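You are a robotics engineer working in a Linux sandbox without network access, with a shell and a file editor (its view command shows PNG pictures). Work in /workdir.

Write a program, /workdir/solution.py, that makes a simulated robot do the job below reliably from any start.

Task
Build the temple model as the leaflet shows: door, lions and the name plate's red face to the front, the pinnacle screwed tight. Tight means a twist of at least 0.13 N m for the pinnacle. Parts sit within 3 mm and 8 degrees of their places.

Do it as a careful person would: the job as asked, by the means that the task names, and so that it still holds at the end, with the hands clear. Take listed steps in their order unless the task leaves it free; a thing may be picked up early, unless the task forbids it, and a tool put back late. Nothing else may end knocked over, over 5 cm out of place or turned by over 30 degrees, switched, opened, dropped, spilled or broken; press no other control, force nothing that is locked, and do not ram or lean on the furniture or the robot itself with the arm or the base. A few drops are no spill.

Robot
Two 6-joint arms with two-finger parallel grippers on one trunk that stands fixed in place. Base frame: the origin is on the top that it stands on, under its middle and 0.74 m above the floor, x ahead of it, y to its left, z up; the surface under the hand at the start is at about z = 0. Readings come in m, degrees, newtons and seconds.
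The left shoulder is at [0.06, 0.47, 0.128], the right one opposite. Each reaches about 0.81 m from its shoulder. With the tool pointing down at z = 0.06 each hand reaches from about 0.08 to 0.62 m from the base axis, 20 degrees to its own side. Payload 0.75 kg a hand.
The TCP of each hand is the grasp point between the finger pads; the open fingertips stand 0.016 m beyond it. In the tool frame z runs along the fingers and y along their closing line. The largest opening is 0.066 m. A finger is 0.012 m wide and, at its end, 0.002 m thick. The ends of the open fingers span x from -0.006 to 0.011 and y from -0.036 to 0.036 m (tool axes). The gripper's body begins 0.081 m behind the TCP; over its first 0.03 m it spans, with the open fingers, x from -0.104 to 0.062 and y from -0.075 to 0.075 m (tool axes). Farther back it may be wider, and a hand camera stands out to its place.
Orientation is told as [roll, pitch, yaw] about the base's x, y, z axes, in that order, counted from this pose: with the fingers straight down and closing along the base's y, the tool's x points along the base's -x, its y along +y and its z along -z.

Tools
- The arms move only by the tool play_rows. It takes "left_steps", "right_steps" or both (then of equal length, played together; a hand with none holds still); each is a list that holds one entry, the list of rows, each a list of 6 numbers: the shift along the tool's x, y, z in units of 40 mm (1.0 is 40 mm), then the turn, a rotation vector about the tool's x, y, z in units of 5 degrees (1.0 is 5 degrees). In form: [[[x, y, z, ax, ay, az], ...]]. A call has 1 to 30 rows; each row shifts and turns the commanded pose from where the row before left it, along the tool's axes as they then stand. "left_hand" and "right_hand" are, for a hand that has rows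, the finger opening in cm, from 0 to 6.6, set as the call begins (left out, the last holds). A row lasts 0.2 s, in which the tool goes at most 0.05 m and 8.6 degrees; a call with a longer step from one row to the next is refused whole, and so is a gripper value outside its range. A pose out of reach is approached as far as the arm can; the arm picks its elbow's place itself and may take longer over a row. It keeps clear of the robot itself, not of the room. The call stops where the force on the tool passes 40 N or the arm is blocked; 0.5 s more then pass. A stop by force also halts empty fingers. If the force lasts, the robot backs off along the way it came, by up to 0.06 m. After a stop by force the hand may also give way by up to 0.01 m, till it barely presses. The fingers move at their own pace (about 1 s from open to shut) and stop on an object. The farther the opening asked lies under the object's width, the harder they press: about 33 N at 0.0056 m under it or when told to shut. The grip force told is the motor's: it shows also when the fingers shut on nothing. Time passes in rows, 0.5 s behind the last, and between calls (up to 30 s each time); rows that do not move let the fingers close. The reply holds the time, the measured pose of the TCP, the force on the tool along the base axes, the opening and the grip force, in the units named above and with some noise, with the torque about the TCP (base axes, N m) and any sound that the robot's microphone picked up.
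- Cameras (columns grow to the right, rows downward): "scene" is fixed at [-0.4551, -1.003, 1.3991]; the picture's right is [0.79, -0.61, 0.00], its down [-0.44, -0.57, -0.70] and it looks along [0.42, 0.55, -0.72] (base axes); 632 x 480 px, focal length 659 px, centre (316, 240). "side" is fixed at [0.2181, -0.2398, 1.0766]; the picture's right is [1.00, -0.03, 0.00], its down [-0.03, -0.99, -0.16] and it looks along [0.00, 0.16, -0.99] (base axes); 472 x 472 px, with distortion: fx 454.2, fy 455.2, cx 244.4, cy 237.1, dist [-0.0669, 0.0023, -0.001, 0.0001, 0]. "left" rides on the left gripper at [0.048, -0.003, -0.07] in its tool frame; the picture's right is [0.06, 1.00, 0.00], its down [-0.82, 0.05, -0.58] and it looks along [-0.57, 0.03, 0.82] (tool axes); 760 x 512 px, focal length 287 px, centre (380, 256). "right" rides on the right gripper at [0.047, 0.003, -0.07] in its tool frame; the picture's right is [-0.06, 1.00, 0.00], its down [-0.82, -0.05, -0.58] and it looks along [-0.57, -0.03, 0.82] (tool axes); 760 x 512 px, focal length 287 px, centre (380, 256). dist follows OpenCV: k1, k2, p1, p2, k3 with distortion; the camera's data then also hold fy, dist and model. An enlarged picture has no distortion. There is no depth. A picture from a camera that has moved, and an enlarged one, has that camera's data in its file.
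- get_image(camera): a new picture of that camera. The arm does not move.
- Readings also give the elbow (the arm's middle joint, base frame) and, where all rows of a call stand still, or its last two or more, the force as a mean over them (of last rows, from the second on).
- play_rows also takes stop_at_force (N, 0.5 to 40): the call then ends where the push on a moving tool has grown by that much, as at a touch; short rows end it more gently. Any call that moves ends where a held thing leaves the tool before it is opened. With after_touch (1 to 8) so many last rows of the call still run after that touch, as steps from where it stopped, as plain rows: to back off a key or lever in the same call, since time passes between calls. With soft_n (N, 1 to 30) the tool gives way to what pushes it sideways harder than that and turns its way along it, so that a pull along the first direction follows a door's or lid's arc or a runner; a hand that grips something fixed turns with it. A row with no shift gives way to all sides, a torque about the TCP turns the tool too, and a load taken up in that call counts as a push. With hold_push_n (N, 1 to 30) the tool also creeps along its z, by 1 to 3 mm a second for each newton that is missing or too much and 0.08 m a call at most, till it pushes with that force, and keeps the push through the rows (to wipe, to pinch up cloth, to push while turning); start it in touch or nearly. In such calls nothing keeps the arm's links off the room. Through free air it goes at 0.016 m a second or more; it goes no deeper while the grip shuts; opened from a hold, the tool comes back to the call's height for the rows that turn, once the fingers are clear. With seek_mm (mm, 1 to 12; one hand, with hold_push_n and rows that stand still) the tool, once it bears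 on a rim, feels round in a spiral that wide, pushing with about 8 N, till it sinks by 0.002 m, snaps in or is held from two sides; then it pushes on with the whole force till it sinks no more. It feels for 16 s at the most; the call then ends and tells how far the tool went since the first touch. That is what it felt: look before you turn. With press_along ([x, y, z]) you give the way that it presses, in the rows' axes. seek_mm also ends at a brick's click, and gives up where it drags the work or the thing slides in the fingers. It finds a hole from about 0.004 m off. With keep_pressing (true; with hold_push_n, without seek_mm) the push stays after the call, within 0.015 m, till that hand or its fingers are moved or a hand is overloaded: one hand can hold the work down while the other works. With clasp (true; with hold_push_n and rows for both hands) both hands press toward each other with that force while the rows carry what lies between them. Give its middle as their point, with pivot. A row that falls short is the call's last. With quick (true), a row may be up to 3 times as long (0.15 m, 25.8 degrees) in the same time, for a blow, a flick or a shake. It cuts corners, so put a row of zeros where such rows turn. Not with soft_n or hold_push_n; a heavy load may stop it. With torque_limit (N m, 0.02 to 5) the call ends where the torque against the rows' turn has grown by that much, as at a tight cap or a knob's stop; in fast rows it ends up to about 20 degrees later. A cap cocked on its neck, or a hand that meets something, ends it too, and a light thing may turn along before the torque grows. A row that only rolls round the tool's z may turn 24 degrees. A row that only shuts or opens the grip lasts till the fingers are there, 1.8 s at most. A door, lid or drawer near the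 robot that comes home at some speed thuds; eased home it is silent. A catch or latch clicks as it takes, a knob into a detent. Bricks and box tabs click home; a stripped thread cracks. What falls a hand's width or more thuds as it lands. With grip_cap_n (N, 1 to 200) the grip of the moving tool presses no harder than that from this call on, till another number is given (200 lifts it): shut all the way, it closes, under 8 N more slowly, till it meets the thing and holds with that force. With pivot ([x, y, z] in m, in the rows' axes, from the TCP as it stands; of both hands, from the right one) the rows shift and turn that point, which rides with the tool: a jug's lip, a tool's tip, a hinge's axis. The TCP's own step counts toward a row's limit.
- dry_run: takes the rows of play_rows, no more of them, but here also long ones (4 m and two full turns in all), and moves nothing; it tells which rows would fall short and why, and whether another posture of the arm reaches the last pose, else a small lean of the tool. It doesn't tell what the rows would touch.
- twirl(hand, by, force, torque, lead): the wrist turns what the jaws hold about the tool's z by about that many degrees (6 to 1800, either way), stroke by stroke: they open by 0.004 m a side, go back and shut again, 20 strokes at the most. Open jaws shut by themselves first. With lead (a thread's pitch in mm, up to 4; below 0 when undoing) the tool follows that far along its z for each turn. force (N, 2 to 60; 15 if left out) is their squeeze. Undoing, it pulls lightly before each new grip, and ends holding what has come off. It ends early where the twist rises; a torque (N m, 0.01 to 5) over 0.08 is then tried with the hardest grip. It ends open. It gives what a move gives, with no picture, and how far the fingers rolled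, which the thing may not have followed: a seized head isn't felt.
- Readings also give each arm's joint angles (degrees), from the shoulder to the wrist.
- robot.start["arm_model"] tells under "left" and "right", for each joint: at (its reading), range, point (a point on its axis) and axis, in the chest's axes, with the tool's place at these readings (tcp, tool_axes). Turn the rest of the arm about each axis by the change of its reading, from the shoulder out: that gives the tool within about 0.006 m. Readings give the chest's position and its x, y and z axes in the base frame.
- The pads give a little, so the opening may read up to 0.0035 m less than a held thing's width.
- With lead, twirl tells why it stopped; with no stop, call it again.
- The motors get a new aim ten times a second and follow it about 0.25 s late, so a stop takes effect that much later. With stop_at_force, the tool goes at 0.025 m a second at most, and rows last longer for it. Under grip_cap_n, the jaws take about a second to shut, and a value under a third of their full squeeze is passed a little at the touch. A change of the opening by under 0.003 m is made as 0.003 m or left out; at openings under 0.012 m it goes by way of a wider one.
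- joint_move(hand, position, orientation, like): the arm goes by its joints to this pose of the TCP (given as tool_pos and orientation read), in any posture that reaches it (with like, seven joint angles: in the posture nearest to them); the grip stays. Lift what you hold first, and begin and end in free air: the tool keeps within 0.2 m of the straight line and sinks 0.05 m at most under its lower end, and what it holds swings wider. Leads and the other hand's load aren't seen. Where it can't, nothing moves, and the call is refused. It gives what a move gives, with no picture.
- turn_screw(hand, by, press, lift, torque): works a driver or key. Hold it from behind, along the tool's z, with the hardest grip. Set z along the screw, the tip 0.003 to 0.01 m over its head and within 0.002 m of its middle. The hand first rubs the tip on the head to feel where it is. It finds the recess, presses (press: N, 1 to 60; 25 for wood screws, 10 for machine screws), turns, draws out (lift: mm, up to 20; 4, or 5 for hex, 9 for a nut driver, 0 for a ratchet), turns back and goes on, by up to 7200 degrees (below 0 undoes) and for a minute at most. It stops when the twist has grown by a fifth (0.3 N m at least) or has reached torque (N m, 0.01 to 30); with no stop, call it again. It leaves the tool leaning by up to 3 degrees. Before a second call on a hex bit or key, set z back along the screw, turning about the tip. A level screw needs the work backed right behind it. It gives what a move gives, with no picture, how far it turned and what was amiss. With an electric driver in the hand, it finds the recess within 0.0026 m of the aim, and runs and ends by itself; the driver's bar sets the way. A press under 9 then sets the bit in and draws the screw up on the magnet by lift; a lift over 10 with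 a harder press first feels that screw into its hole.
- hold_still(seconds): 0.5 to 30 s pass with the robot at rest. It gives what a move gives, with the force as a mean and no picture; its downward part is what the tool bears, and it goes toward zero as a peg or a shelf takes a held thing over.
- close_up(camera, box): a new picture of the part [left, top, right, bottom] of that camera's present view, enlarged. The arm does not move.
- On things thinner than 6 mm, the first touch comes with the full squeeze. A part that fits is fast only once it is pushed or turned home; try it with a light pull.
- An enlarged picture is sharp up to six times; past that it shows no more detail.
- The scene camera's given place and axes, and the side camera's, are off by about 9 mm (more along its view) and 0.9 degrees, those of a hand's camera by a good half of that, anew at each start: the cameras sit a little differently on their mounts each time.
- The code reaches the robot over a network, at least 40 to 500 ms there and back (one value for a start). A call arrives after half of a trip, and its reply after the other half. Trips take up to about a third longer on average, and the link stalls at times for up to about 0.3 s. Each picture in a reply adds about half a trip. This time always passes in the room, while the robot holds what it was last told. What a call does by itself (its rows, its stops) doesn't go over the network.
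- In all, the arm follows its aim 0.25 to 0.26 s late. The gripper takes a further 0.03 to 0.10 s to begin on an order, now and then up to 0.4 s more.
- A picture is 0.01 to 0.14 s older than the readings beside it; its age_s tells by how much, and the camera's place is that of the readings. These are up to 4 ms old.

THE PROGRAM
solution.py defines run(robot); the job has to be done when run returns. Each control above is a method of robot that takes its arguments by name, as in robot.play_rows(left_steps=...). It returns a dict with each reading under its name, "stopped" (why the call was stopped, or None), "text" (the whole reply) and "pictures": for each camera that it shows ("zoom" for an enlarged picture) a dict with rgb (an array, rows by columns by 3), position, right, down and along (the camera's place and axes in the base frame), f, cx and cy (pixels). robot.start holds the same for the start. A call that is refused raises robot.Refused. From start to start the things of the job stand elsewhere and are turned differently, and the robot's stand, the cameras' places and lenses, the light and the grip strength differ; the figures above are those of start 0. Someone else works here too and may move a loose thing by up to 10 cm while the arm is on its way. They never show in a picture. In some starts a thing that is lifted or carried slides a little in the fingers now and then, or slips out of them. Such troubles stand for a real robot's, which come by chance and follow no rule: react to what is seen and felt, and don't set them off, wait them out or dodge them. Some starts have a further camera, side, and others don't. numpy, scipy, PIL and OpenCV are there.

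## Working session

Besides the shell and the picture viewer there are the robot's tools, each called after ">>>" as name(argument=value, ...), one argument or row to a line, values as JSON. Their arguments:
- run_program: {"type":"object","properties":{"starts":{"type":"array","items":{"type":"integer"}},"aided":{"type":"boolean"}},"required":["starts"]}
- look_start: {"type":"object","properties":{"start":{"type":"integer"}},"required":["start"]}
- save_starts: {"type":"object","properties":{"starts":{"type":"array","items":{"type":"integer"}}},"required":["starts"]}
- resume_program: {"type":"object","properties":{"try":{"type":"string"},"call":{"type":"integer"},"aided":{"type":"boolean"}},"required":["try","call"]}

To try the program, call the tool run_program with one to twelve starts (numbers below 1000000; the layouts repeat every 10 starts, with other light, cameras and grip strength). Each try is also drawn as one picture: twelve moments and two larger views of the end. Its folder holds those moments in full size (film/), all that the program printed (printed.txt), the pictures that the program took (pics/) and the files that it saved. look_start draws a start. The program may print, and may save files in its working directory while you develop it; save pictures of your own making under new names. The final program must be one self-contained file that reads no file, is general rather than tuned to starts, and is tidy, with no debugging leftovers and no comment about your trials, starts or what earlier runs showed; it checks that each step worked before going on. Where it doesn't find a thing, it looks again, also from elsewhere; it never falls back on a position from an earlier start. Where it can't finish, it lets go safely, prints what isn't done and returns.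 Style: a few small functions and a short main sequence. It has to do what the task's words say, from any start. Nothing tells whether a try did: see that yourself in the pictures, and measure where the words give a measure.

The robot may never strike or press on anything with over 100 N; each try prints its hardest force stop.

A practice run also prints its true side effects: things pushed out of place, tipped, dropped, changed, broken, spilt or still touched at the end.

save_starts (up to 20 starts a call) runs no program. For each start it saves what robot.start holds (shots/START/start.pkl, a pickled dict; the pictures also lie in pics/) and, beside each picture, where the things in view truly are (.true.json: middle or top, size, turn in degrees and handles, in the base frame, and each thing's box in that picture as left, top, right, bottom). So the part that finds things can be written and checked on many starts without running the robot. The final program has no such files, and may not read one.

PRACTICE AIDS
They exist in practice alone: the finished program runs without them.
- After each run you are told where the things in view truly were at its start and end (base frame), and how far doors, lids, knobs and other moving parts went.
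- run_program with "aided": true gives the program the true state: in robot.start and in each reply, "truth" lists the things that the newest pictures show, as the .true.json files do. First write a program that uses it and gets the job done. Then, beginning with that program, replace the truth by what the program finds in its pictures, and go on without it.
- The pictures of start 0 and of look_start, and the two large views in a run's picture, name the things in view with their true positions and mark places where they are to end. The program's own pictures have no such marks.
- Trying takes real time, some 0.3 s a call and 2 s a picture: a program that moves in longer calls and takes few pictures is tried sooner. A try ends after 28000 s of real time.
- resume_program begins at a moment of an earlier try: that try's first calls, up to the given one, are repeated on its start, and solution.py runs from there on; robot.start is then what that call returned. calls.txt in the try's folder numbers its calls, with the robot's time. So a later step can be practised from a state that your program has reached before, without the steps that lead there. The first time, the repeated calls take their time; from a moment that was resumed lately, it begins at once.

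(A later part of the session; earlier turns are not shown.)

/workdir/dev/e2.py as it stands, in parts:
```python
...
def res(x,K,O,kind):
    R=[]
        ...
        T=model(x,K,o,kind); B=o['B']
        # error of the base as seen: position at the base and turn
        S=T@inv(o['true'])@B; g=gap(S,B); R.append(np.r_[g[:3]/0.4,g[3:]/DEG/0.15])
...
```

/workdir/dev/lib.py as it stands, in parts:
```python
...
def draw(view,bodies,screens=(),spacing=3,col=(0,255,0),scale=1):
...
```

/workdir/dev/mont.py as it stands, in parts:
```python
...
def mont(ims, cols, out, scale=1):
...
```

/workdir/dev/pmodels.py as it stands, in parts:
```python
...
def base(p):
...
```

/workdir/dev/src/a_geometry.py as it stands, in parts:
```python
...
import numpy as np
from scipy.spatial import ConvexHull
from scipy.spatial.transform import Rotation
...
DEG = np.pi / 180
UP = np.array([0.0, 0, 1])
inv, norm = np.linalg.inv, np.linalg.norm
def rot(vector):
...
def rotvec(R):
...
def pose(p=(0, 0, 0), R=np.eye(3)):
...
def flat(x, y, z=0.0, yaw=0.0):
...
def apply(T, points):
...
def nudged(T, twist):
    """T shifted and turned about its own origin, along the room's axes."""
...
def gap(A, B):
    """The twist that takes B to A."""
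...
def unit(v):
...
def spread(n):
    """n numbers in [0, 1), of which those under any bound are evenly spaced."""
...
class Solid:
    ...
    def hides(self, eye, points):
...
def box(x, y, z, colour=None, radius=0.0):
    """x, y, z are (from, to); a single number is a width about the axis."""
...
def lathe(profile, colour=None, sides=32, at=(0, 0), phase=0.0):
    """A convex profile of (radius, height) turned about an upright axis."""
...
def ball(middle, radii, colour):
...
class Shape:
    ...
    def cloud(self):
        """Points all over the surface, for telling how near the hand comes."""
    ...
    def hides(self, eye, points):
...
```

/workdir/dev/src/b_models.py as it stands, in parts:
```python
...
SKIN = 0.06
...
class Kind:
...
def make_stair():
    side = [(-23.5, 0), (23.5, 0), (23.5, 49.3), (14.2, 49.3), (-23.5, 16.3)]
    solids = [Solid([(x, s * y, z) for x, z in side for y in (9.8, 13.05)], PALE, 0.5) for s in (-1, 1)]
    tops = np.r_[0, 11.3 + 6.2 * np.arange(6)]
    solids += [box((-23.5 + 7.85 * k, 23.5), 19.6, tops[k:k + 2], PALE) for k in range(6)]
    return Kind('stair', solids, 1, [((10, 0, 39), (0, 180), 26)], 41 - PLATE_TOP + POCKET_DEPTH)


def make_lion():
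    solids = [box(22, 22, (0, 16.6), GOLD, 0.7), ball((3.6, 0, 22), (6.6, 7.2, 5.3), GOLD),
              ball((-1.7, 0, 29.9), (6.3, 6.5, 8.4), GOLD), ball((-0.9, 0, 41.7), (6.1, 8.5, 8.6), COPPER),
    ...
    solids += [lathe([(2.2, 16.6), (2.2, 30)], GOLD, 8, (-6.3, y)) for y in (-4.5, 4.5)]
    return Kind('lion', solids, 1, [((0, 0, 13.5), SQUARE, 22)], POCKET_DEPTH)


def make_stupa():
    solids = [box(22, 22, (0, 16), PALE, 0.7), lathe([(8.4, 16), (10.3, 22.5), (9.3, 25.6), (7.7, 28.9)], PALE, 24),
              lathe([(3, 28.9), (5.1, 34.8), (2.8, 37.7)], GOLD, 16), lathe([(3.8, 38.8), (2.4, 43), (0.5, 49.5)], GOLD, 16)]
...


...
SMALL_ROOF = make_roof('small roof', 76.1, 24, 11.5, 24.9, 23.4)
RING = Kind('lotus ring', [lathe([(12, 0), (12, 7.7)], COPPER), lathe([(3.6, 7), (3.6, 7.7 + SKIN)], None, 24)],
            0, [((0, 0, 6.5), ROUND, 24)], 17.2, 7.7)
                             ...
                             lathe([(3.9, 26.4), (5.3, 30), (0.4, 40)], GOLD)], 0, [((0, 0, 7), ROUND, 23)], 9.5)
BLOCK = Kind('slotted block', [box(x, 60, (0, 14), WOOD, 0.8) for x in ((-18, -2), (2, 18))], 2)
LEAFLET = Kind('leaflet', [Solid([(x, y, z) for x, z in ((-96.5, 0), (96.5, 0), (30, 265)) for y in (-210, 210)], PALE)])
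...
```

View /workdir/dev/m.png

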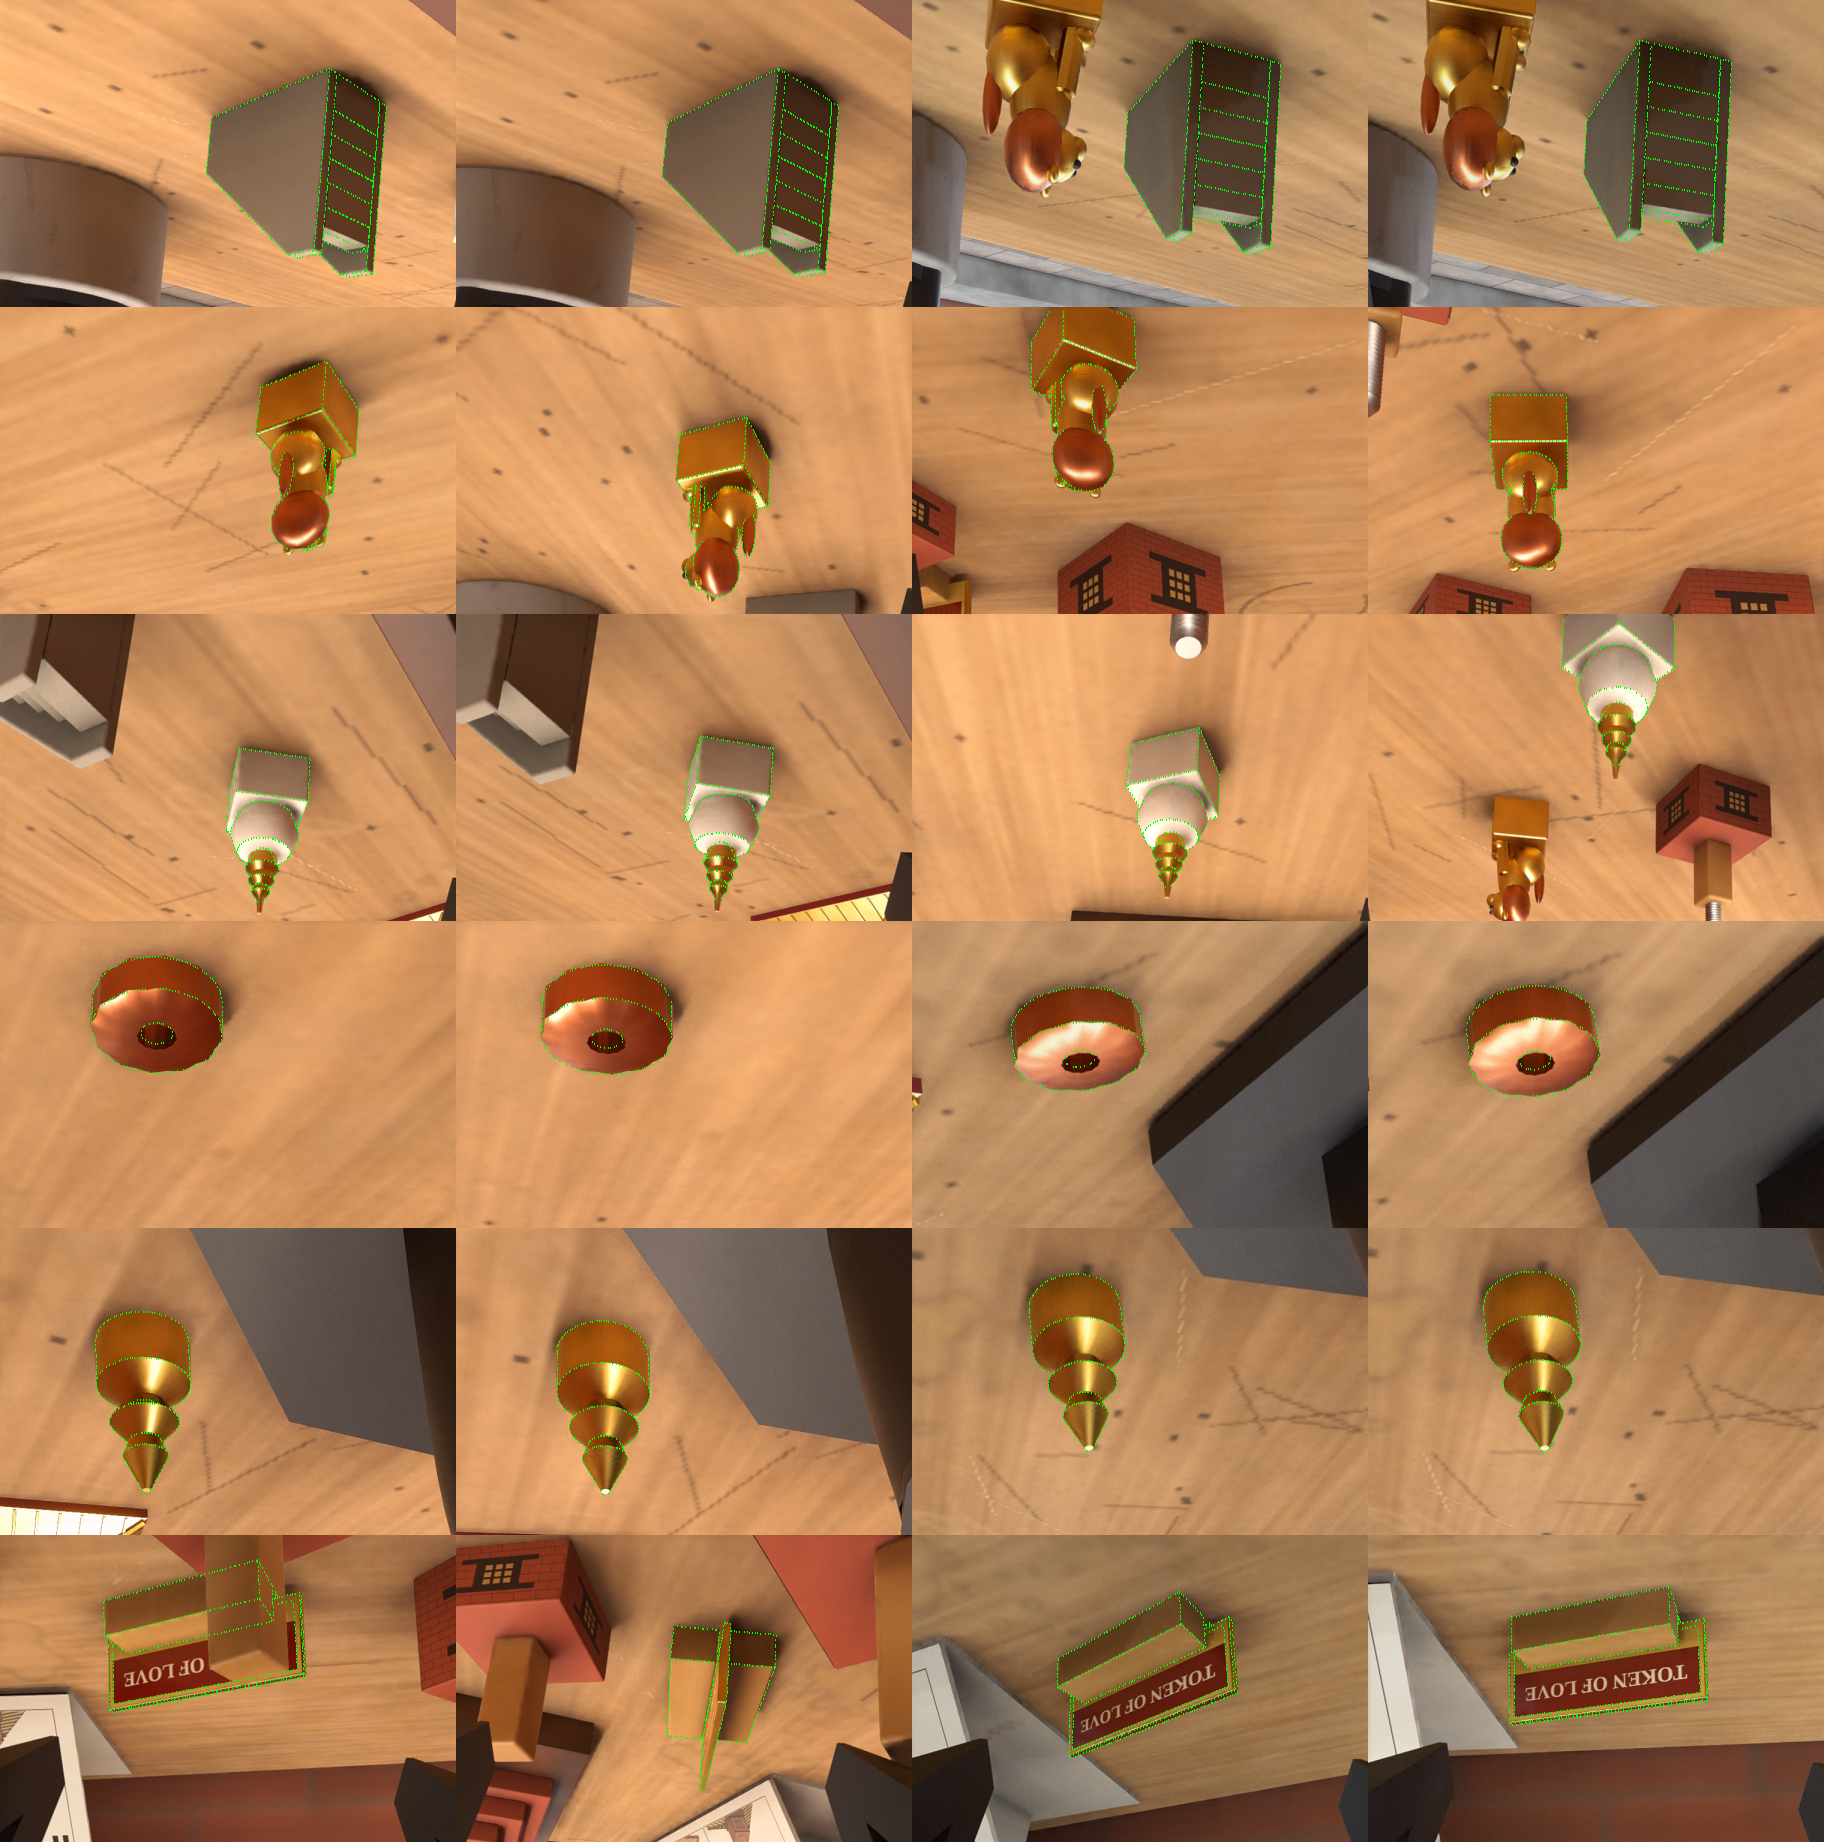

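```bash
cd /workdir/dev; python3 --version
python3 - <<'EOF'
s=open('src/b_models.py').read()
a=s.index("RING = Kind("); b=s.index("BLOCK = Kind(")
s=s[:a]+'''RING = Kind('lotus ring', [lathe([(12.55, 0), (12.55, 6.8), (3.8, 8)], COPPER), lathe([(3.65, 7), (3.65, 8 + SKIN)], None, 24)],
            0, [((0, 0, 6.5), ROUND, 25)], 17.2, 8)
PINNACLE = Kind('pinnacle', [lathe([(11.5, 0), (11.5, 12.3), (3.7, 18)], GOLD), lathe([(3.7, 18), (8.4, 22.2), (3.9, 27.2)], GOLD),
                             lathe([(3.9, 27.2), (5.4, 31), (0.9, 40)], GOLD)], 0, [((0, 0, 7), ROUND, 23)], 9.5)
'''+s[b:]
s=s.replace("(14.2, 49.3), (-23.5, 16.3)]","(14.3, 49.3), (-23.5, 17.2)]").replace("for y in (9.8, 13.05)]","for y in (9.7, 13)]").replace("23.5), 19.6, tops","23.5), 19.4, tops")
a=s.index("    solids = [box(22, 22, (0, 16.6)"); b=s.index("    return Kind('lion'")
s=s[:a]+'''    solids = [box(22, 22, (0, 16.7), GOLD, 0.7), ball((3.9, 0, 22.7), (6.8, 7.8, 5.4), GOLD),
              ball((-1.3, 0, 31), (6.3, 6.8, 10), GOLD), ball((-0.7, 0, 41.8), (6.3, 8.7, 8.6), COPPER),
              ball((-6.1, 0, 42.9), (3.8, 5.5, 4.7), GOLD), ball((9, 0, 32.4), (1.8, 2, 7.5), COPPER)]
    solids += [lathe([(2.1, 16.7), (2.1, 30.5)], GOLD, 8, (-6.1, y)) for y in (-4.6, 4.6)]
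'''+s[b:]
s=s.replace("(10.3, 22.5), (9.3, 25.6), (7.7, 28.9)]","(10.5, 22.4), (9.5, 25.6), (7.9, 28.9)]")
open('src/b_models.py','w').write(s)
EOF
cat > src/c_vision.py <<'EOF'


# ---------------------------------------------------------------- fitting shapes to pictures

def camera_pose(data):
    u, _, v = np.linalg.svd(np.c_[data['right'], data['down'], data['along']])
    return pose(np.array(data['position']) * 1000, u @ v)


def doubt(shifts, turns, frame=np.eye(3), lever=(0, 0, 0)):
    """The covariance of a pose that may shift (mm) and turn (degrees) in a frame, about a point at -lever."""
    A = np.block([[frame, np.cross(frame.T, lever).T], [0 * frame, frame]])
    return A @ np.diag(np.r_[np.ones(3) * shifts, np.ones(3) * turns * DEG] ** 2) @ A.T


class Body:
    """A shape at a pose in the room."""

    def __init__(self, shape, T, kind=None):
        self.shape, self.T, self.kind = shape, T, kind

    @property
    def middle(self):
        return apply(self.T, self.shape.middle)


class View:
    """A hand camera's picture, with the arm's angles and the shapes that rode before the lens."""

    def __init__(self, data, arm, q):
        self.rgb = np.asarray(data['rgb'], np.float32)
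        self.f, self.centre = data['f'], np.array([data['cx'], data['cy']]) - 0.5
        self.size = np.array(self.rgb.shape[1::-1])
        self.arm, self.q, self.riders = arm, q, arm.riders()
        self.refresh()

    def refresh(self):
        """Takes up the arm's latest calibration."""
        self.T, tool = self.arm.camera(self.q), self.arm.tool(self.q)
        self.blind = [Body(shape, tool @ T) for shape, T in self.riders]

    def local(self, points):
        return (points - self.T[:3, 3]) @ self.T[:3, :3]

    def project(self, points):
        local = self.local(points)
        return local[..., :2] / np.maximum(local[..., 2:], 1) * self.f + self.centre

    def scale(self, point):
        """Pixels for each millimetre there."""
        local = self.local(point)
        return self.f / np.sqrt(norm(local) * max(local[2], 20))

    def sees(self, points, screens):
        pixels = self.project(points)
        seen = ((pixels > 3) & (pixels < self.size - 4)).all(-1) & (self.local(points)[:, 2] > 10)
        seen[seen] = ~hidden(self.T[:3, 3], points[seen], screens)
        return seen


def hidden(eye, points, screens):
    found = np.zeros(len(points), bool)
    ray = unit(points - eye)
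    for body in screens:
        near = ~found & (norm(np.cross(ray, body.middle - eye), axis=1) < body.shape.reach)
        if near.any():
            back = inv(body.T)
            found[near] = body.shape.hides(apply(back, eye), apply(back, points[near]))
    return found


def visible_edges(shape, eye, pitch):
    """Points and directions on the edges that show from the eye, in the shape's frame."""
    rows = shape.edges
    sight = unit(eye - rows[:, :3])
    face1, face2 = (sight * rows[:, 6:9]).sum(1), (sight * rows[:, 9:12]).sum(1)
    crease = ((rows[:, 6:9] * rows[:, 9:12]).sum(1) < 0.8) & (np.minimum(face1, face2) > 0.08)
    rim = face1 * face2 < 0
    length = rows[:, 12] * np.sqrt(1.001 - (sight * rows[:, 3:6]).sum(1) ** 2)
    keep = (crease | rim) & (spread(len(rows)) < length / pitch)
    keep[keep] = ~shape.hides(eye, rows[keep, :3])
    rows, sight, rim = rows[keep], sight[keep], rim[keep]
    both = rows[:, 6:9] + rows[:, 9:12]
    outward = np.cross(sight, rows[:, 3:6])
    outward = unit(np.where(rim[:, None], outward * np.sign((outward * both).sum(1))[:, None], both))
    return rows[:, :3] + rows[:, 13:14] * (outward - both), rows[:, 3:6]


def outline(view, body, screens, spacing):
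    """The body's visible edges: places in the room, pixels, and normals in the picture."""
    eye = apply(inv(body.T), view.T[:3, 3])
    points, along = visible_edges(body.shape, eye, spacing / view.scale(body.middle))
    points, along = apply(body.T, points), along @ body.T[:3, :3].T
    seen = view.sees(points, [b for b in [*view.blind, *screens] if b is not body and b.shape is not None])
    pixels = view.project(points[seen])
    return points[seen], pixels, unit(view.project(points[seen] + 0.1 * along[seen]) - pixels)[:, ::-1] * (1, -1)


def edge_offsets(view, pixels, normals, reach):
    """How far along each normal the picture's edge lies (pixels), and how clear it is (0 to 1)."""
    step = max(0.7, reach / 10)
    count = int(reach / step) + 2
    offsets = np.arange(-count, count + 1) * step
    line = pixels[:, None] + normals[:, None] * offsets[:, None]
    aside = normals[:, None, ::-1] * (1, -1)
    profile = np.mean([cv2.remap(view.rgb, (line + k * aside).astype(np.float32), None, cv2.INTER_LINEAR,
                                 borderMode=cv2.BORDER_REPLICATE) for k in (-3, -1.5, 0, 1.5, 3)], axis=0)
    slope = norm(profile[:, 2:] - profile[:, :-2], axis=2) / (profile[:, 1:-1].mean(2) + 60)
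    before, here, after = slope[:, :-2], slope[:, 1:-1], slope[:, 2:]
    peak = (here >= before) & (here > after)
    clear = here ** 2 / (here ** 2 + 0.09 ** 2)
    merit = peak * clear * here ** 0.3 * np.exp(-(offsets[2:-2] / reach) ** 2 * 1.5)
    best = np.arange(len(pixels)), merit.argmax(1)
    fine = (after - before)[best] / (4 * here - 2 * before - 2 * after + 1e-9)[best]
    return offsets[2:-2][best[1]] + np.clip(fine, -0.5, 0.5) * step, (peak * clear)[best]


def edge_terms(view, body, screens, reach_mm):
    """Normal equations for the body's twist from one view, and for each edge point whether it was found."""
    scale = view.scale(body.middle)
    points, pixels, normals = outline(view, body, screens, np.clip(body.shape.reach * scale / 40, 3, 7))
    if len(points) < 5:
        return np.zeros((6, 6)), np.zeros(6), np.zeros(0)
    reach = max(2.0, reach_mm * scale)
    offsets, clear = edge_offsets(view, pixels, normals, reach)
    local = view.local(points)
    pull = np.c_[normals, -(normals * local[:, :2]).sum(1) / local[:, 2]] * (view.f / local[:, 2:]) @ view.T[:3, :3].T
    J = np.c_[pull, np.cross(points - body.T[:3, 3], pull)]
    weight = clear / (1 + (offsets / (0.3 * reach)) ** 2) ** 2 / np.hypot(0.8, 0.2 * scale) ** 2
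    return J.T @ (J * weight[:, None]), J.T @ (offsets * weight), clear * (np.abs(offsets) < max(1.0, 0.3 * scale))


def fit(views, body, screens, covariance, reach=2.5):
    """Moves the body till its edges lie on the pictures' edges; returns the share of them that were found."""
    first, prior = body.T, inv(covariance)
    for distance in np.geomspace(reach, 0.55, 5 + int(1.5 * reach)):
        H, g, found = zip(*[edge_terms(view, body, screens, distance) for view in views])
        H, g, found = sum(H), sum(g), np.concatenate(found)
        body.T = nudged(body.T, 1.25 * np.linalg.solve(H + prior, g + prior @ gap(first, body.T)))
    return found.sum() / (len(found) + 8)
EOF
cat > src/d_kin.py <<'EOF'


# ---------------------------------------------------------------- kinematics

DOWN = np.diag([-1.0, 1, -1])
MOVING = [0, 1, 3, 4, 5, 6]


class Chain:
    """One arm's geometry; the left arm's angles are mirrored so that both share the formulas."""

    def __init__(self, start, hand):
        model = start['arm_model'][hand]
        points = np.array(model['point'])[MOVING] * 1000
        self.sign = np.where([1, 0, 0, 1, 0, 1], np.sign(model['axis'][0][2]), 1.0)
        self.limits = np.sort(np.array(model['range'])[MOVING] * self.sign[:, None] * DEG)
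        self.shoulder = np.array(start['chest position']) * 1000 + points[1]
        upper = points[2] - points[1]
        self.upper, self.fore = norm(upper), norm(points[4] - points[2])
        self.tool = norm(np.array(model['tcp']) * 1000 - points[4])
        self.bend = np.arctan2(upper @ np.cross(model['axis'][1], UP), upper[2]) - model['at'][1] * DEG

    def frames(self, q):
        """Points on the six axes, the axes, and the tool's pose."""
        R, p, points, axes = np.eye(3), self.shoulder, [], []
        upper = self.upper * np.array([np.sin(self.bend), 0, np.cos(self.bend)])
        links = (0 * UP, upper, 0 * UP, self.fore * UP, 0 * UP, self.tool * UP)
        for angle, axis, link in zip(q, np.eye(3)[[2, 1, 1, 2, 1, 2]], links):
            points.append(p)
            axes.append(R @ axis)
            R = R @ rot(axis * angle)
            p = p + R @ link
        return np.array(points), np.array(axes), pose(p, R)

    def forward(self, q):
        return self.frames(q)[2]

    def jacobian(self, q, point=(0, 0, 0)):
        points, axes, T = self.frames(q)
        return np.c_[np.cross(axes, apply(T, point) - points), axes].T

    def refine(self, q, T):
        """Angles near q that give the pose more exactly."""
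        weight = np.array([1, 1, 1, 100, 100, 100])
        J = self.jacobian(q) * weight[:, None]
        return q + np.linalg.solve(J.T @ J + 10 * np.eye(6), J.T @ (gap(T, self.forward(q)) * weight))

    def inverse(self, T):
        """Angles with the elbow up, for one pose or an array of them; out of reach the arm is straight."""
        x, y, z = np.moveaxis(T[..., :3, 3] - self.tool * T[..., :3, 2] - self.shoulder, -1, 0)
        span = np.clip(np.sqrt(x * x + y * y + z * z), 50, self.upper + self.fore - 0.001)
        lean, waist = np.arctan2(np.hypot(x, y), z), np.arctan2(y, x)
        upper = lean - np.arccos((span ** 2 + self.upper ** 2 - self.fore ** 2) / (2 * span * self.upper))
        fore = lean + np.arccos((span ** 2 + self.fore ** 2 - self.upper ** 2) / (2 * span * self.fore))
        cw, sw, cf, sf = np.cos(waist), np.sin(waist), np.cos(fore), np.sin(fore)
        axes = np.array([[cw * cf, sw * cf, -sf], [-sw, cw, 0 * cw], [cw * sf, sw * sf, cf]])
        R = np.einsum('ij...,...jk->ik...', axes, T[..., :3, :3])
        return np.stack([waist, upper - self.bend, fore - upper + self.bend, np.arctan2(R[1, 2], R[0, 2]),
                         np.arccos(np.clip(R[2, 2], -1, 1)), np.arctan2(R[2, 1], -R[2, 0])], -1)

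    def levers(self, q):
        """Gravity's lever on each joint (m)."""
        _, shoulder, elbow, roll, pitch, _ = np.moveaxis(q, -1, 0)
        sf, cf, zero = np.sin(shoulder + elbow), np.cos(shoulder + elbow), 0 * roll
        return np.stack([zero, self.upper * np.sin(shoulder + self.bend) + self.fore * sf, self.fore * sf,
                         -self.tool * sf * np.sin(pitch) * np.sin(roll),
                         self.tool * (cf * np.sin(pitch) + sf * np.cos(pitch) * np.cos(roll)), zero], -1) / 1000

    def strain(self, q):
        """How awkward a posture is: 0 is easy, infinite is too near a limit or a singular pose."""
        elbow, roll, pitch = (q[..., 2] - self.bend) / DEG, np.abs(q[..., 3]) / DEG, q[..., 4] / DEG
        slack = np.minimum(q - self.limits[:, 0], self.limits[:, 1] - q).min(-1) / DEG
        cost = np.maximum(0, 34 - elbow) / 10 + np.maximum(0, 30 - pitch) / 15 + np.maximum(0, 15 - slack) / 10
        return np.where((elbow > 13) & (elbow < 140) & (pitch > 14) & (roll < 100) & (slack > 5), cost, np.inf)


def read_pose(reply, hand):
    R = Rotation.from_euler('xyz', reply[hand + '_orientation'], degrees=True).as_matrix() @ DOWN
    return pose(np.array(reply[hand + '_tool_pos']) * 1000, R)
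EOF
cat > src/e_arm.py <<'EOF'


# ---------------------------------------------------------------- one arm

SAG = np.array([0, -2.4, -1.4, -2.4, -1.3, 0]) * DEG
FRICTION = np.array([0.11, 0.08, 0.3, 0.14, 0.15, 0.16]) * DEG
LOAD_FRICTION = np.array([0, 1.42, 0, 0, 0, 0]) * DEG
SCATTER = 0.12 * DEG
SUBSETS = np.array(list(itertools.product((0, 1), repeat=6))[1:], float)
OPEN = 66


class Trouble(Exception):
    """A step did not work."""


class Arm:
    """Angles q are those that the motors read; poses are true ones, by way of the calibration.

    The calibration holds 6 joint offsets, 6 joints' flex, the camera's twist on its mount and the stand's twist."""

    SPREAD = np.r_[np.array([1, 1, 1, 3, 3, 3, 0.01, 1.2, 1.2, 1, 1, 0.01]) * DEG, 4, 4, 5, np.full(3, 0.5 * DEG),
                   1.5, 1.5, 1.5, np.full(3, 0.25 * DEG)]

    def __init__(self, robot, hand):
        self.robot, self.hand, self.chain = robot, hand, Chain(robot.start, hand)
        self.mount = inv(read_pose(robot.start, hand)) @ camera_pose(robot.start['pictures'][hand])
        self.lens = {key: robot.start['pictures'][hand][key] for key in ('f', 'cx', 'cy')}
        self.errors, self.lead, self.load = np.zeros(24), np.zeros((2, 6)), None
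        self.read(robot.start)
        self.aim, self.synced = self.q, False

    def read(self, reply):
        rough = np.array(reply[self.hand + '_joint angles'])[MOVING] * DEG * self.chain.sign
        self.q = self.chain.refine(rough, read_pose(reply, self.hand))
        self.width = reply[self.hand + '_width'] * 1000
        self.reply = reply

    # -------- calibrated kinematics

    @property
    def stand(self):
        return nudged(pose(self.chain.shoulder), self.errors[18:]) @ pose(-self.chain.shoulder)

    def true_angles(self, q):
        return q + self.errors[:6] + self.errors[6:12] * self.chain.levers(q)

    def tool(self, q=None):
        return self.stand @ self.chain.forward(self.true_angles(self.q if q is None else q))

    @property
    def eye(self):
        """The camera's pose in the tool's frame."""
        return nudged(self.mount, self.errors[12:18])

    def camera(self, q):
        return self.tool(q) @ self.eye

    def solve(self, T):
        q = self.chain.inverse(inv(self.stand) @ T)
        return 2 * q - self.true_angles(q)

    def sensitivity(self, q, point):
        """The twist, about a point, that each calibration value gives to the camera."""
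        points, axes, T = self.chain.frames(self.true_angles(q))
        joints = np.c_[np.cross(axes, point - points), axes].T
        mount = carried(T[:3, :3], point - apply(T, self.eye[:3, 3]))
        return np.c_[joints, joints * self.chain.levers(q), mount, carried(np.eye(3), point - self.chain.shoulder)]

    def riders(self):
        held = [(self.load.shape, self.load.T)] if self.load else []
        return [(fingers(round(self.width)), np.eye(4))] + held

    # -------- pictures

    def snap(self, points=None, margin=8):
        """A picture, enlarged on the points of the room if any are given."""
        if points is None:
            data = self.robot.get_image(camera=self.hand)['pictures'][self.hand]
        else:
            data = self.robot.close_up(camera=self.hand, box=self.frame(points, margin))['pictures']['zoom']
        return View(data, self, self.chain.refine(self.q, camera_pose(data) @ inv(self.mount)))

    def frame(self, points, margin):
        local = apply(inv(self.camera(self.q)), points)
        centre, depth = np.array([self.lens['cx'], self.lens['cy']]), np.maximum(local[:, 2:], 20)
        pixels, pad = local[:, :2] / depth * self.lens['f'] + centre, margin / depth * self.lens['f']
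        low, high = np.clip((pixels - pad).min(0), 0, 2 * centre), np.clip((pixels + pad).max(0), 0, 2 * centre)
        half = centre * max(1 / 6, *((high - low) / 2 / centre))
        middle = np.clip((low + high) / 2, half, 2 * centre - half)
        return [int(round(v)) for v in (*(middle - half), *(middle + half))]

    # -------- motion

    def command(self, q, way):
        """The motors' aim that brings the joints to q when they move this way (-1 to 1)."""
        levers = self.chain.levers(q)
        down, up = self.lead + np.outer((-1, 1), FRICTION + LOAD_FRICTION * np.abs(levers))
        return q + SAG * levers + (up + down) / 2 + way * (up - down) / 2

    def sync(self):
        """Sets the commanded pose anew, in free air."""
        self.aim = self.command(self.q, 0)
        T = self.chain.forward(self.aim)
        angles = Rotation.from_matrix(T[:3, :3] @ DOWN).as_euler('xyz', degrees=True)
        like = np.insert(self.aim * self.chain.sign / DEG, 2, 0)
        self.read(self.robot.joint_move(hand=self.hand, position=(T[:3, 3] / 1000).tolist(),
                                        orientation=angles.tolist(), like=like.tolist()))
        self.synced = True

    def play(self, aims, **options):
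        """Sends the motors through these aims, a row each; False if the robot stopped on the way."""
        rows = []
        for aim in aims:
            step = inv(self.chain.forward(self.aim)) @ self.chain.forward(aim)
            parts = int(max(norm(step[:3, 3]) / 46, norm(rotvec(step[:3, :3])) / DEG / 8.2)) + 1
            poses = [self.chain.forward(q) for q in np.linspace(self.aim, aim, parts + 1)]
            steps = [inv(a) @ b for a, b in zip(poses, poses[1:])]
            rows += [np.r_[s[:3, 3] / 40, rotvec(s[:3, :3]) / DEG / 5].round(6).tolist() for s in steps]
            self.aim = aim
        for first in range(0, len(rows), 30):
            self.read(self.robot.play_rows(**{self.hand + '_steps': [rows[first:first + 30]]}, **options))
            if self.reply['stopped']:
                self.aim, self.synced = self.q, False
                return False
        return True

    def follow(self, path, speed=32.0, free=True, **options):
        """Goes through joint angles at up to so many mm a row. A free arm comes to rest at the end and learns its friction."""
        path = np.vstack([self.q] + [np.linspace(a, b, 7)[1:] for a, b in zip([self.q, *path], path)])
        poses = [self.chain.forward(q) for q in path]
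        steps = np.array([gap(a, b) for a, b in zip(poses, poses[1:])])
        length = np.r_[0, np.cumsum(np.maximum(norm(steps[:, :3], axis=1) / speed, norm(steps[:, 3:], axis=1) / DEG / 7) + 1e-6)]
        count = int(length[-1] + min(1.5, 2 * length[-1])) + 1
        pace = np.minimum(1, (np.minimum(np.arange(count), np.arange(count)[::-1]) + 0.7) / 2.2)
        marks = np.r_[0, np.cumsum(pace)] / pace.sum() * length[-1]
        goals = np.array([np.interp(marks, length, column) for column in path.T]).T
        ways = np.clip(np.diff(goals, axis=0) / (0.04 * DEG), -1, 1)
        aims = [self.command(q, way) for q, way in zip(goals[1:], ways)]
        if not self.play(aims + aims[-1:] + [self.command(path[-1], 0)] * free, **options):
            return False
        if free:
            self.learn(path[-1], ways[-1])
        return True

    def learn(self, goal, way):
        self.lead += 0.3 * np.clip(goal - self.q, -0.5 * DEG, 0.5 * DEG) * np.array([way <= -1, way >= 1])

    def line(self, T, start=None):
        """Joint angles along the straight way to a pose."""
        start = self.tool() if start is None else start
        twist = gap(T, start)
        shares = np.linspace(0, 1, int(norm(twist[:3]) / 12 + norm(twist[3:]) / DEG / 6) + 2)[1:]
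        return self.solve(np.array([nudged(start, twist * share) for share in shares]))

    def settle(self, T, point, tolerance, tries=10):
        """Nudges as few joints as will do till a point of the tool is where the pose has it."""
        for _ in range(tries):
            error = gap(T @ pose(point), self.tool() @ pose(point)) / tolerance
            if norm(error) < 1:
                return True
            J = self.chain.jacobian(self.true_angles(self.q), point) / tolerance[:, None] * SUBSETS[:, None]
            steps = np.linalg.solve(J.transpose(0, 2, 1) @ J + np.eye(6) / (3 * DEG) ** 2, J.transpose(0, 2, 1) @ error[:, None])
            left = ((error - (J @ steps)[..., 0]) ** 2).sum(1) + (J ** 2).sum((1, 2)) * SCATTER ** 2 * 0.6
            step = steps[left.argmin(), :, 0]
            goal, way = self.q + step, np.sign(step.round(6))
            pulse = self.command(goal, np.where(way == 0, (0, -0.4, 0, 0, 0, 0), way))
            if not self.play([pulse, pulse, self.command(goal, 0)]):
                return False
            self.learn(goal, way)
        return False

    def grip(self, width, rows=1, **options):
        self.play([self.aim] * rows, **{self.hand + '_hand': round(min(width, OPEN) / 10, 2)}, **options)
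EOF
python3 - <<'EOF'
s=open('/workdir/dev/src/c_vision.py').read()
a=s.index("def doubt("); b=s.index("class Body")
s=s[:a]+'''def carried(frame, lever):
    """Takes a twist in a frame's axes to one in the room's axes, at a point this far from the frame's origin."""
    return np.block([[frame, np.cross(frame.T, lever).T], [0 * frame, frame]])


def doubt(shifts, turns, frame=np.eye(3), lever=(0, 0, 0)):
    """The covariance of a pose that may shift (mm) and turn (degrees) in a frame."""
    A = carried(frame, lever)
    return A @ np.diag(np.r_[np.ones(3) * shifts, np.ones(3) * turns * DEG] ** 2) @ A.T


'''+s[b:]
s=s.replace(" if b is not body and b.shape is not None]"," if b is not body]")
open('/workdir/dev/src/c_vision.py','w').write(s)
EOF
cat > src/f_scene.py <<'EOF'


# ---------------------------------------------------------------- what stands where

ON_TABLE = doubt((4, 4, 0.05), (0.05, 0.05, 10))
WALL = 740


def spheres(a, b, radius):
    points = np.linspace(a, b, int(norm(np.subtract(b, a)) / radius * 2) + 2)
    return np.c_[points, np.full(len(points), radius)]


def from_segment(cloud, a, b):
    along = np.clip((cloud[:, :3] - a) @ (b - a) / norm(b - a) ** 2, 0, 1)
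    return norm(cloud[:, :3] - a - np.outer(along, b - a), axis=1) - cloud[:, 3]


class Sighting:
    """A body's pose as one picture has it, in the camera's frame, and how well."""

    def __init__(self, view, body, screens, landmark):
        H, g, _ = edge_terms(view, body, screens, 0.55)
        covariance = inv(H + inv(doubt(10, 10)))
        T, ray = nudged(body.T, covariance @ g), body.middle - view.T[:3, 3]
        blur = 0.12 / min(body.shape.reach, 60)
        covariance += doubt(0.15, 0.06 + blur / DEG, lever=T[:3, 3] - body.middle)
        covariance[:3, :3] += np.outer(ray, ray) * blur ** 2
        self.weight = np.linalg.cholesky(inv(covariance)).T
        self.arm, self.q, self.T, self.landmark = view.arm, view.q, inv(view.T) @ T, landmark

    def terms(self):
        """The weighted miss, and how it changes with the landmark's twist and with the arm's calibration."""
        frame = self.arm.camera(self.q) if self.landmark else self.arm.eye
        seen = frame @ self.T
        if self.landmark:
            return self.weight @ gap(seen, self.landmark.T), self.weight, -self.weight @ self.arm.sensitivity(self.q, seen[:3, 3])
        R = self.arm.tool(self.q)[:3, :3]
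        weight, J = self.weight @ carried(R, (0, 0, 0)), np.zeros((6, 24))
        J[:, 12:18] = carried(np.eye(3), -frame[:3, 3])
        return weight @ gap(seen, np.eye(4)), None, -weight @ J


class Scene:
    """The things on the table, and the sightings from which they and the arms' calibrations are reckoned."""

    def __init__(self, arms):
        self.arms, self.things, self.sightings = arms, [], []

    def add(self, kind, T, covariance=ON_TABLE):
        body = Body(kind.shape, T, kind)
        body.expected, body.prior = T, inv(covariance)
        self.things.append(body)
        return body

    def move(self, body, T, covariance=ON_TABLE):
        """A thing that has been moved begins anew as a landmark."""
        self.things.remove(body)
        return self.add(body.kind, T, covariance)

    def adjust(self, rounds=2):
        """Least squares over the calibrations and the landmarks, with little weight on stray sightings."""
        marks = list(dict.fromkeys(s.landmark for s in self.sightings if s.landmark))
        span = {arm: np.arange(24) + 24 * k for k, arm in enumerate(self.arms)}
        span.update({mark: np.arange(6) + 48 + 6 * k for k, mark in enumerate(marks)})
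        for _ in range(rounds):
            H = block_diag(*[np.diag(Arm.SPREAD ** -2)] * 2, *[mark.prior for mark in marks])
            g = H @ np.concatenate([-arm.errors for arm in self.arms] + [gap(mark.expected, mark.T) for mark in marks])
            for sighting in self.sightings:
                miss, by_mark, by_arm = sighting.terms()
                at, J = span[sighting.arm], by_arm
                if sighting.landmark:
                    at, J = np.r_[at, span[sighting.landmark]], np.c_[J, by_mark]
                sighting.miss = norm(miss)
                trust = 1 / np.sqrt(1 + miss @ miss / 16)
                H[np.ix_(at, at)] += trust * J.T @ J
                g[at] += trust * J.T @ miss
            step = np.linalg.solve(H, g)
            for arm in self.arms:
                arm.errors = arm.errors + step[span[arm]]
            for mark in marks:
                mark.T = nudged(mark.T, step[span[mark]])

    def obstacles(self, arm, without=()):
        """Spheres (x, y, z, radius) on all that this arm has to keep clear of."""
        other = self.arms[arm is self.arms[0]]
        points, _, T = other.chain.frames(other.q)
        fixed = [spheres((0, 0, 20), (0, 0, 40), 52), spheres((0, 0, 60), (-150, 0, 560), 40),
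                 spheres(points[1], points[2], 60), spheres(points[2], points[4], 60), spheres(points[4], T[:3, 3], 110)]
        fixed += [spheres(a.chain.shoulder * (1, 1, 0) - (100, 0, 0), a.chain.shoulder * (1, 1, 0), 115) for a in self.arms]
        clouds = [apply(b.T, b.shape.cloud) for b in self.things if b not in without]
        return np.vstack(fixed + [np.c_[cloud, np.zeros(len(cloud))] for cloud in clouds])


def clearance(arm, q, width, cloud, load=None, enough=40):
    """How far the arm stays from the table, the wall and the obstacles. Only the fingers and the load may come close."""
    points, _, T = arm.chain.frames(arm.true_angles(q))
    T = arm.stand @ T
    high = cloud[cloud[:, 2] + cloud[:, 3] > min(points[2, 2], points[4, 2]) - 55 - enough]
    least = min(enough, from_segment(high, points[2], points[4]).min(initial=np.inf) - 55)
    local = (cloud[:, :3] - T[:3, 3]) @ T[:3, :3]
    solids = [(s, 0) for s in fingers(round(width)).solids] + [(s, 6) for s in GRIPPER_BODY] + [(load, 0)] * bool(load)
    close = norm(local - (0, 0, -80), axis=1) - cloud[:, 3] < 200 + enough
    local, radii = local[close], cloud[close, 3]
    for solid, berth in solids:
        corners = apply(T, solid.points)
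        near = norm(local - solid.middle, axis=1) - radii < solid.reach + enough
        gaps = -solid.depth(local[near]) - radii[near]
        least = min(least, min(corners[:, 2].min(), WALL - corners[:, 0].max(), gaps.min(initial=np.inf)) - berth)
    return least
EOF
sed -i 's/^from scipy.spatial import ConvexHull/from scipy.linalg import block_diag\nfrom scipy.spatial import ConvexHull/' src/a_geometry.py
cat > t1.py <<'EOF'
from lib import *
class Rb: pass
def truthT(t): return flat(t['centre'][0]*1000,t['centre'][1]*1000,0,(t['yaw']+90)*DEG)
t0=time.time()
for k in [BASE,STAIR,LION,STUPA,PLATE,*TOWER,BLOCK,LEAFLET]: print(k.name,len(k.shape.edges),len(k.shape.faces),len(k.shape.cloud),end='; ')
print(time.time()-t0)
for f in ['010_start5','010_start3']:
    st,L=pickle.load(open(f'/workdir/runs/{f}/log.pkl','rb')); rb=Rb(); rb.start=st
    arms=[Arm(rb,h) for h in('left','right')]; S=Scene(arms); base=S.add(BASE,truthT([t for t in st['truth'] if t['name']=='temple base'][0]),doubt((20,20,.05),(.02,.02,5)))
    ims=[]
    for a in arms:
        v=View(st['pictures'][a.hand],a,a.q); v.blind=[]; b=Body(fingertips(a.width),a.tool())
        m=fit([v],b,[],doubt(5,.4,lever=b.T[:3,3]-v.T[:3,3]),8); print('fingers',m); S.sightings.append(Sighting(v,b,[],None)); ims.append(draw(v,[b]))
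    S.adjust(3); print([a.errors[12:18]/[1,1,1,DEG,DEG,DEG] for a in arms])
    for a in arms:
        V=[]
        for l in L:
            if l['name']=='temple base' and l['hand']==a.hand:
                a.read(l['r']); V.append(View(l['zoom'],a,a.chain.refine(a.q,camera_pose(l['zoom'])@inv(a.mount))))
        out=pickle.load(open('err2.pkl','rb')); O=[o for o in out if o['f']==f and o['h']==a.hand]
        for n,(v,o) in enumerate(zip(V,O)):
            v.refresh(); b=Body(BASE.shape,v.T@inv(o['true'])@o['B']); t0=time.time(); m=fit([v],b,[],doubt(10,3),2); t1=time.time()
            e=gap(b.T,base.T)/[1,1,1,DEG,DEG,DEG]
            S.sightings.append(Sighting(v,b,[],base)); S.adjust(2)
            if n<10 or n%5==0: print(a.hand,n,round(m,2),e,round(t1-t0,2),round(time.time()-t1,2))
        print(a.errors[:12]/DEG,a.errors[12:]/np.tile([1,1,1,DEG,DEG,DEG],2)); ims.append(draw(v,[b]))
    print(np.array([s.miss for s in S.sightings]),base.T[:3,3])
t0=time.time(); c=S.obstacles(a); print(len(c),clearance(a,a.q,66,c),time.time()-t0)
t0=time.time(); clearance(a,a.q,66,c); print(time.time()-t0)
print(gap(a.tool(a.solve(a.tool())),a.tool()))
mont(ims,2,'m.png')
EOF
export OMP_NUM_THREADS=1 OPENBLAS_NUM_THREADS=1; python3 t1.py
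```

```text
Python 3.13.15
base 10397 4475 4381; stair 2408 6049 2775; lion 4532 4569 736; stupa 2204 3790 674; name plate 1098 2673 930; ground storey 1676 5092 2553; large roof 4032 4006 4219; middle storey 1160 4752 1417; middle roof 3212 4075 4226; top storey 1804 3637 1007; small roof 2448 4141 3576; lotus ring 1296 7677 261; pinnacle 3392 4359 460; slotted block 1216 5724 1260; leaflet 4639 4696 2400; 0.3551595211029053
fingers 0.7411714
fingers 0.7736705
[array([ 3.47, -0.11, -7.33, -0.02,  0.06, -0.25]), array([ 0.91,  2.23,  3.78, -0.15, -0.06,  0.23])]
left 0 0.87 [  2.18 -23.99  17.08  -4.46  -0.15   2.  ] 0.05 0.01
left 1 0.83 [-1.73 -3.21  4.82 -1.25 -0.03 -0.47] 0.05 0.01
left 2 0.85 [ 0.17 -0.02 -0.23  0.01 -0.01 -0.  ] 0.05 0.01
left 3 0.75 [ 1.2  -0.99  1.46 -0.21 -0.24 -0.17] 0.04 0.01
left 4 0.8 [ 0.63  0.03  0.08 -0.01 -0.09  0.  ] 0.05 0.01
left 5 0.83 [-0.4   0.16  0.26  0.13  0.   -0.03] 0.05 0.01
left 6 0.82 [-0.06  0.3   0.27  0.09 -0.01 -0.02] 0.05 0.01
left 7 0.82 [ 0.16  0.22  0.13  0.08 -0.02  0.02] 0.04 0.01
left 8 0.78 [ 0.33  0.17  0.11 -0.02 -0.03 -0.04] 0.04 0.01
left 9 0.79 [ 0.49 -0.44 -0.77 -0.22 -0.1   0.11] 0.04 0.02
left 10 0.62 [ 2.07 -1.02  2.26  0.32  0.42 -0.34] 0.04 0.02
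left 15 0.81 [ 0.16 -0.32 -0.33  0.02 -0.04  0.09] 0.04 0.02
left 20 0.73 [-0.25 -0.23 -0.02 -0.07  0.06  0.03] 0.04 0.03
left 25 0.77 [-0.03  0.26  0.01 -0.01  0.08 -0.07] 0.04 0.03
left 30 0.82 [ 0.43 -0.05  0.19 -0.12 -0.06 -0.12] 0.04 0.03
[ 0.36  0.47  0.25  2.55  3.01  0.38  0.   -0.33 -1.41 -0.45  0.68  0.  ] [ 3.28 -0.34 -7.88 -0.14  0.31 -0.29 -0.   -0.03  1.85  0.46 -0.01  0.02]
right 0 0.9 [-4.83 -6.81  2.34  1.33  2.36 -6.48] 0.04 0.04
right 1 0.83 [-0.78 -0.15 -0.43  0.11  0.09  0.05] 0.04 0.04
right 2 0.8 [-0.06  0.72  0.28  0.24  0.    0.09] 0.04 0.04
right 3 0.87 [-0.42 -0.07  0.12  0.05 -0.01  0.04] 0.04 0.04
right 4 0.87 [ 0.79 -0.15  0.49  0.    0.06 -0.08] 0.04 0.04
right 5 0.83 [-0.1   0.23  0.03  0.07 -0.04 -0.01] 0.04 0.04
right 6 0.83 [-0.2  -0.27 -0.05  0.01 -0.02 -0.02] 0.04 0.04
right 7 0.83 [-0.11 -0.07  0.17  0.03  0.01 -0.03] 0.04 0.04
right 8 0.81 [-0.02 -0.3   0.15 -0.03  0.11  0.03] 0.04 0.04
right 9 0.84 [ 0.21  0.44 -0.44 -0.01  0.05 -0.04] 0.05 0.05
right 10 0.81 [ 0.11  0.08  0.01 -0.    0.04  0.03] 0.05 0.05
right 15 0.84 [-0.16 -0.13  0.18 -0.02  0.06  0.01] 0.04 0.05
right 20 0.88 [-0.03  0.09  0.09 -0.05 -0.07 -0.03] 0.04 0.05
right 25 0.83 [ 0.15  0.1   0.08 -0.04 -0.17  0.  ] 0.04 0.06
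right 30 0.89 [ 0.03  0.35 -0.01  0.06  0.08 -0.05] 0.04 0.06
[ 1.55  0.09 -0.24 -3.25  0.54 -3.8   0.    0.03 -0.84 -0.06 -0.06  0.  ] [ 0.89  2.1   3.87 -0.22 -0.02  0.19 -0.13  1.6  -1.57 -0.24  0.07  0.1 ]
[ 1.13  0.72  0.97  2.03  0.85  3.77  3.    1.9   2.1   1.09  2.41  2.68 12.28  3.76  1.13  1.34  1.46  1.08  0.85  2.25  1.61  2.03  2.68  2.2   2.36  1.34  1.25  2.19
  3.14  0.58  1.95  1.32  2.08  2.22  0.94  1.74  1.11  2.    1.29  1.33  1.6   1.28  0.65  1.08  0.42  1.45  0.63  1.56  1.28  0.75  0.16  1.23  1.13  1.16  0.99  1.
  1.69  0.84  0.47  0.74  1.15  1.14  1.71  1.    1.24  1.04] [324.07 -48.27  -0.  ]
fingers 0.74042577
fingers 0.76576763
[array([ 2.11, -4.64, -2.  ,  0.17, -0.08,  0.09]), array([-2.96,  2.12, -0.94, -0.16,  0.01,  0.01])]
left 0 0.83 [-2.59 -5.9   5.78 -2.27  1.36  1.9 ] 0.04 0.01
left 1 0.82 [ 0.16  0.23 -1.14  0.    0.04  0.05] 0.04 0.01
left 2 0.79 [-0.96  0.2  -0.38  0.13  0.25 -0.15] 0.04 0.01
left 3 0.88 [ 0.45  0.35 -0.98  0.13 -0.17 -0.05] 0.04 0.01
left 4 0.75 [-0.26 -0.1  -0.18  0.07  0.06 -0.06] 0.04 0.01
left 5 0.83 [-0.06  0.23  0.1   0.04  0.02  0.02] 0.04 0.01
left 6 0.82 [ 0.08  0.18 -0.08  0.02 -0.01  0.04] 0.04 0.01
left 7 0.83 [-0.01  0.11 -0.09  0.06  0.04  0.02] 0.04 0.01
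left 8 0.76 [ 0.07  0.16 -0.34  0.03 -0.   -0.04] 0.04 0.02
left 9 0.74 [ 0.26 -0.02  0.15  0.03 -0.   -0.04] 0.04 0.02
left 10 0.78 [ 0.18  0.08 -0.02  0.03 -0.02 -0.02] 0.04 0.02
left 15 0.75 [ 0.07 -0.29 -0.4  -0.06 -0.04 -0.08] 0.04 0.02
left 20 0.86 [ 0.14 -0.47 -0.15 -0.06 -0.12  0.12] 0.04 0.03
left 25 0.82 [ 0.3   0.01  0.23  0.04 -0.01 -0.04] 0.05 0.03
left 30 0.84 [-0.06 -0.17 -0.05 -0.08 -0.1  -0.  ] 0.04 0.03
[-0.03  0.15 -0.18  1.65  1.41  1.4   0.   -0.17 -0.18  0.11  0.28  0.  ] [ 2.12 -4.21 -1.77  0.44 -0.24  0.17 -0.01 -0.02  0.73  0.15  0.16 -0.  ]
right 0 0.82 [ 9.84  5.49 10.03  2.76 -2.27 -1.26] 0.04 0.04
right 1 0.78 [-0.1  -0.1   0.02 -0.05 -0.03  0.14] 0.05 0.04
right 2 0.73 [-0.21 -1.45 -0.8  -0.22  0.05 -0.05] 0.04 0.04
right 3 0.78 [-0.18 -0.13 -0.03  0.05  0.05  0.02] 0.04 0.04
right 4 0.77 [ 0.03  0.2  -0.16  0.07 -0.03  0.03] 0.04 0.04
right 5 0.71 [-0.03  0.23  0.38  0.11 -0.08  0.1 ] 0.04 0.04
right 6 0.72 [-0.07  0.15  0.21  0.05 -0.04  0.05] 0.04 0.04
right 7 0.72 [ 0.05 -0.01 -0.15  0.08 -0.01  0.04] 0.04 0.04
right 8 0.78 [-0.12 -0.07 -0.4  -0.15 -0.01 -0.01] 0.04 0.04
right 9 0.73 [ 0.26  0.35 -0.14  0.05 -0.18 -0.04] 0.04 0.04
right 10 0.74 [-0.28 -0.11  0.01  0.03 -0.11  0.05] 0.04 0.05
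right 15 0.8 [ 0.02  0.08 -0.28 -0.01 -0.02 -0.02] 0.04 0.05
right 20 0.81 [ 0.25  0.35 -0.04  0.07 -0.02 -0.07] 0.04 0.05
right 25 0.79 [-0.08 -0.08 -0.1   0.02  0.06 -0.01] 0.04 0.06
right 30 0.78 [ 0.22  0.07 -0.24 -0.04 -0.08  0.01] 0.04 0.06
[ 0.74  0.12 -0.04 -2.23  1.34  2.42  0.    0.11 -0.9  -0.22  0.32  0.  ] [-2.7   1.59 -1.01 -0.35 -0.11 -0.09 -0.02  1.24 -0.21 -0.01  0.15  0.05]
[1.24 1.14 1.28 1.49 1.07 0.93 0.76 1.07 0.56 0.57 1.27 0.76 0.84 0.9  0.55 1.87 0.64 1.89 0.83 1.23 0.66 1.26 1.34 0.63 0.41 1.   0.51 1.53 0.94 1.04 1.78 1.15 1.08
 1.29 1.24 0.52 1.17 0.65 0.41 1.1  1.32 0.78 1.07 1.24 2.34 0.52 2.07 1.71 0.74 1.65 0.26 0.87 3.02 1.81 1.31 0.9  1.4  1.38 1.12 1.1  0.79 1.44 2.32 1.38 1.27 1.91] [ 324.69 -149.9    -0.  ]
4446 19.923350471458207 0.0011975765228271484
0.0006403923034667969
[-0.01  0.    0.    0.    0.   -0.  ]
```

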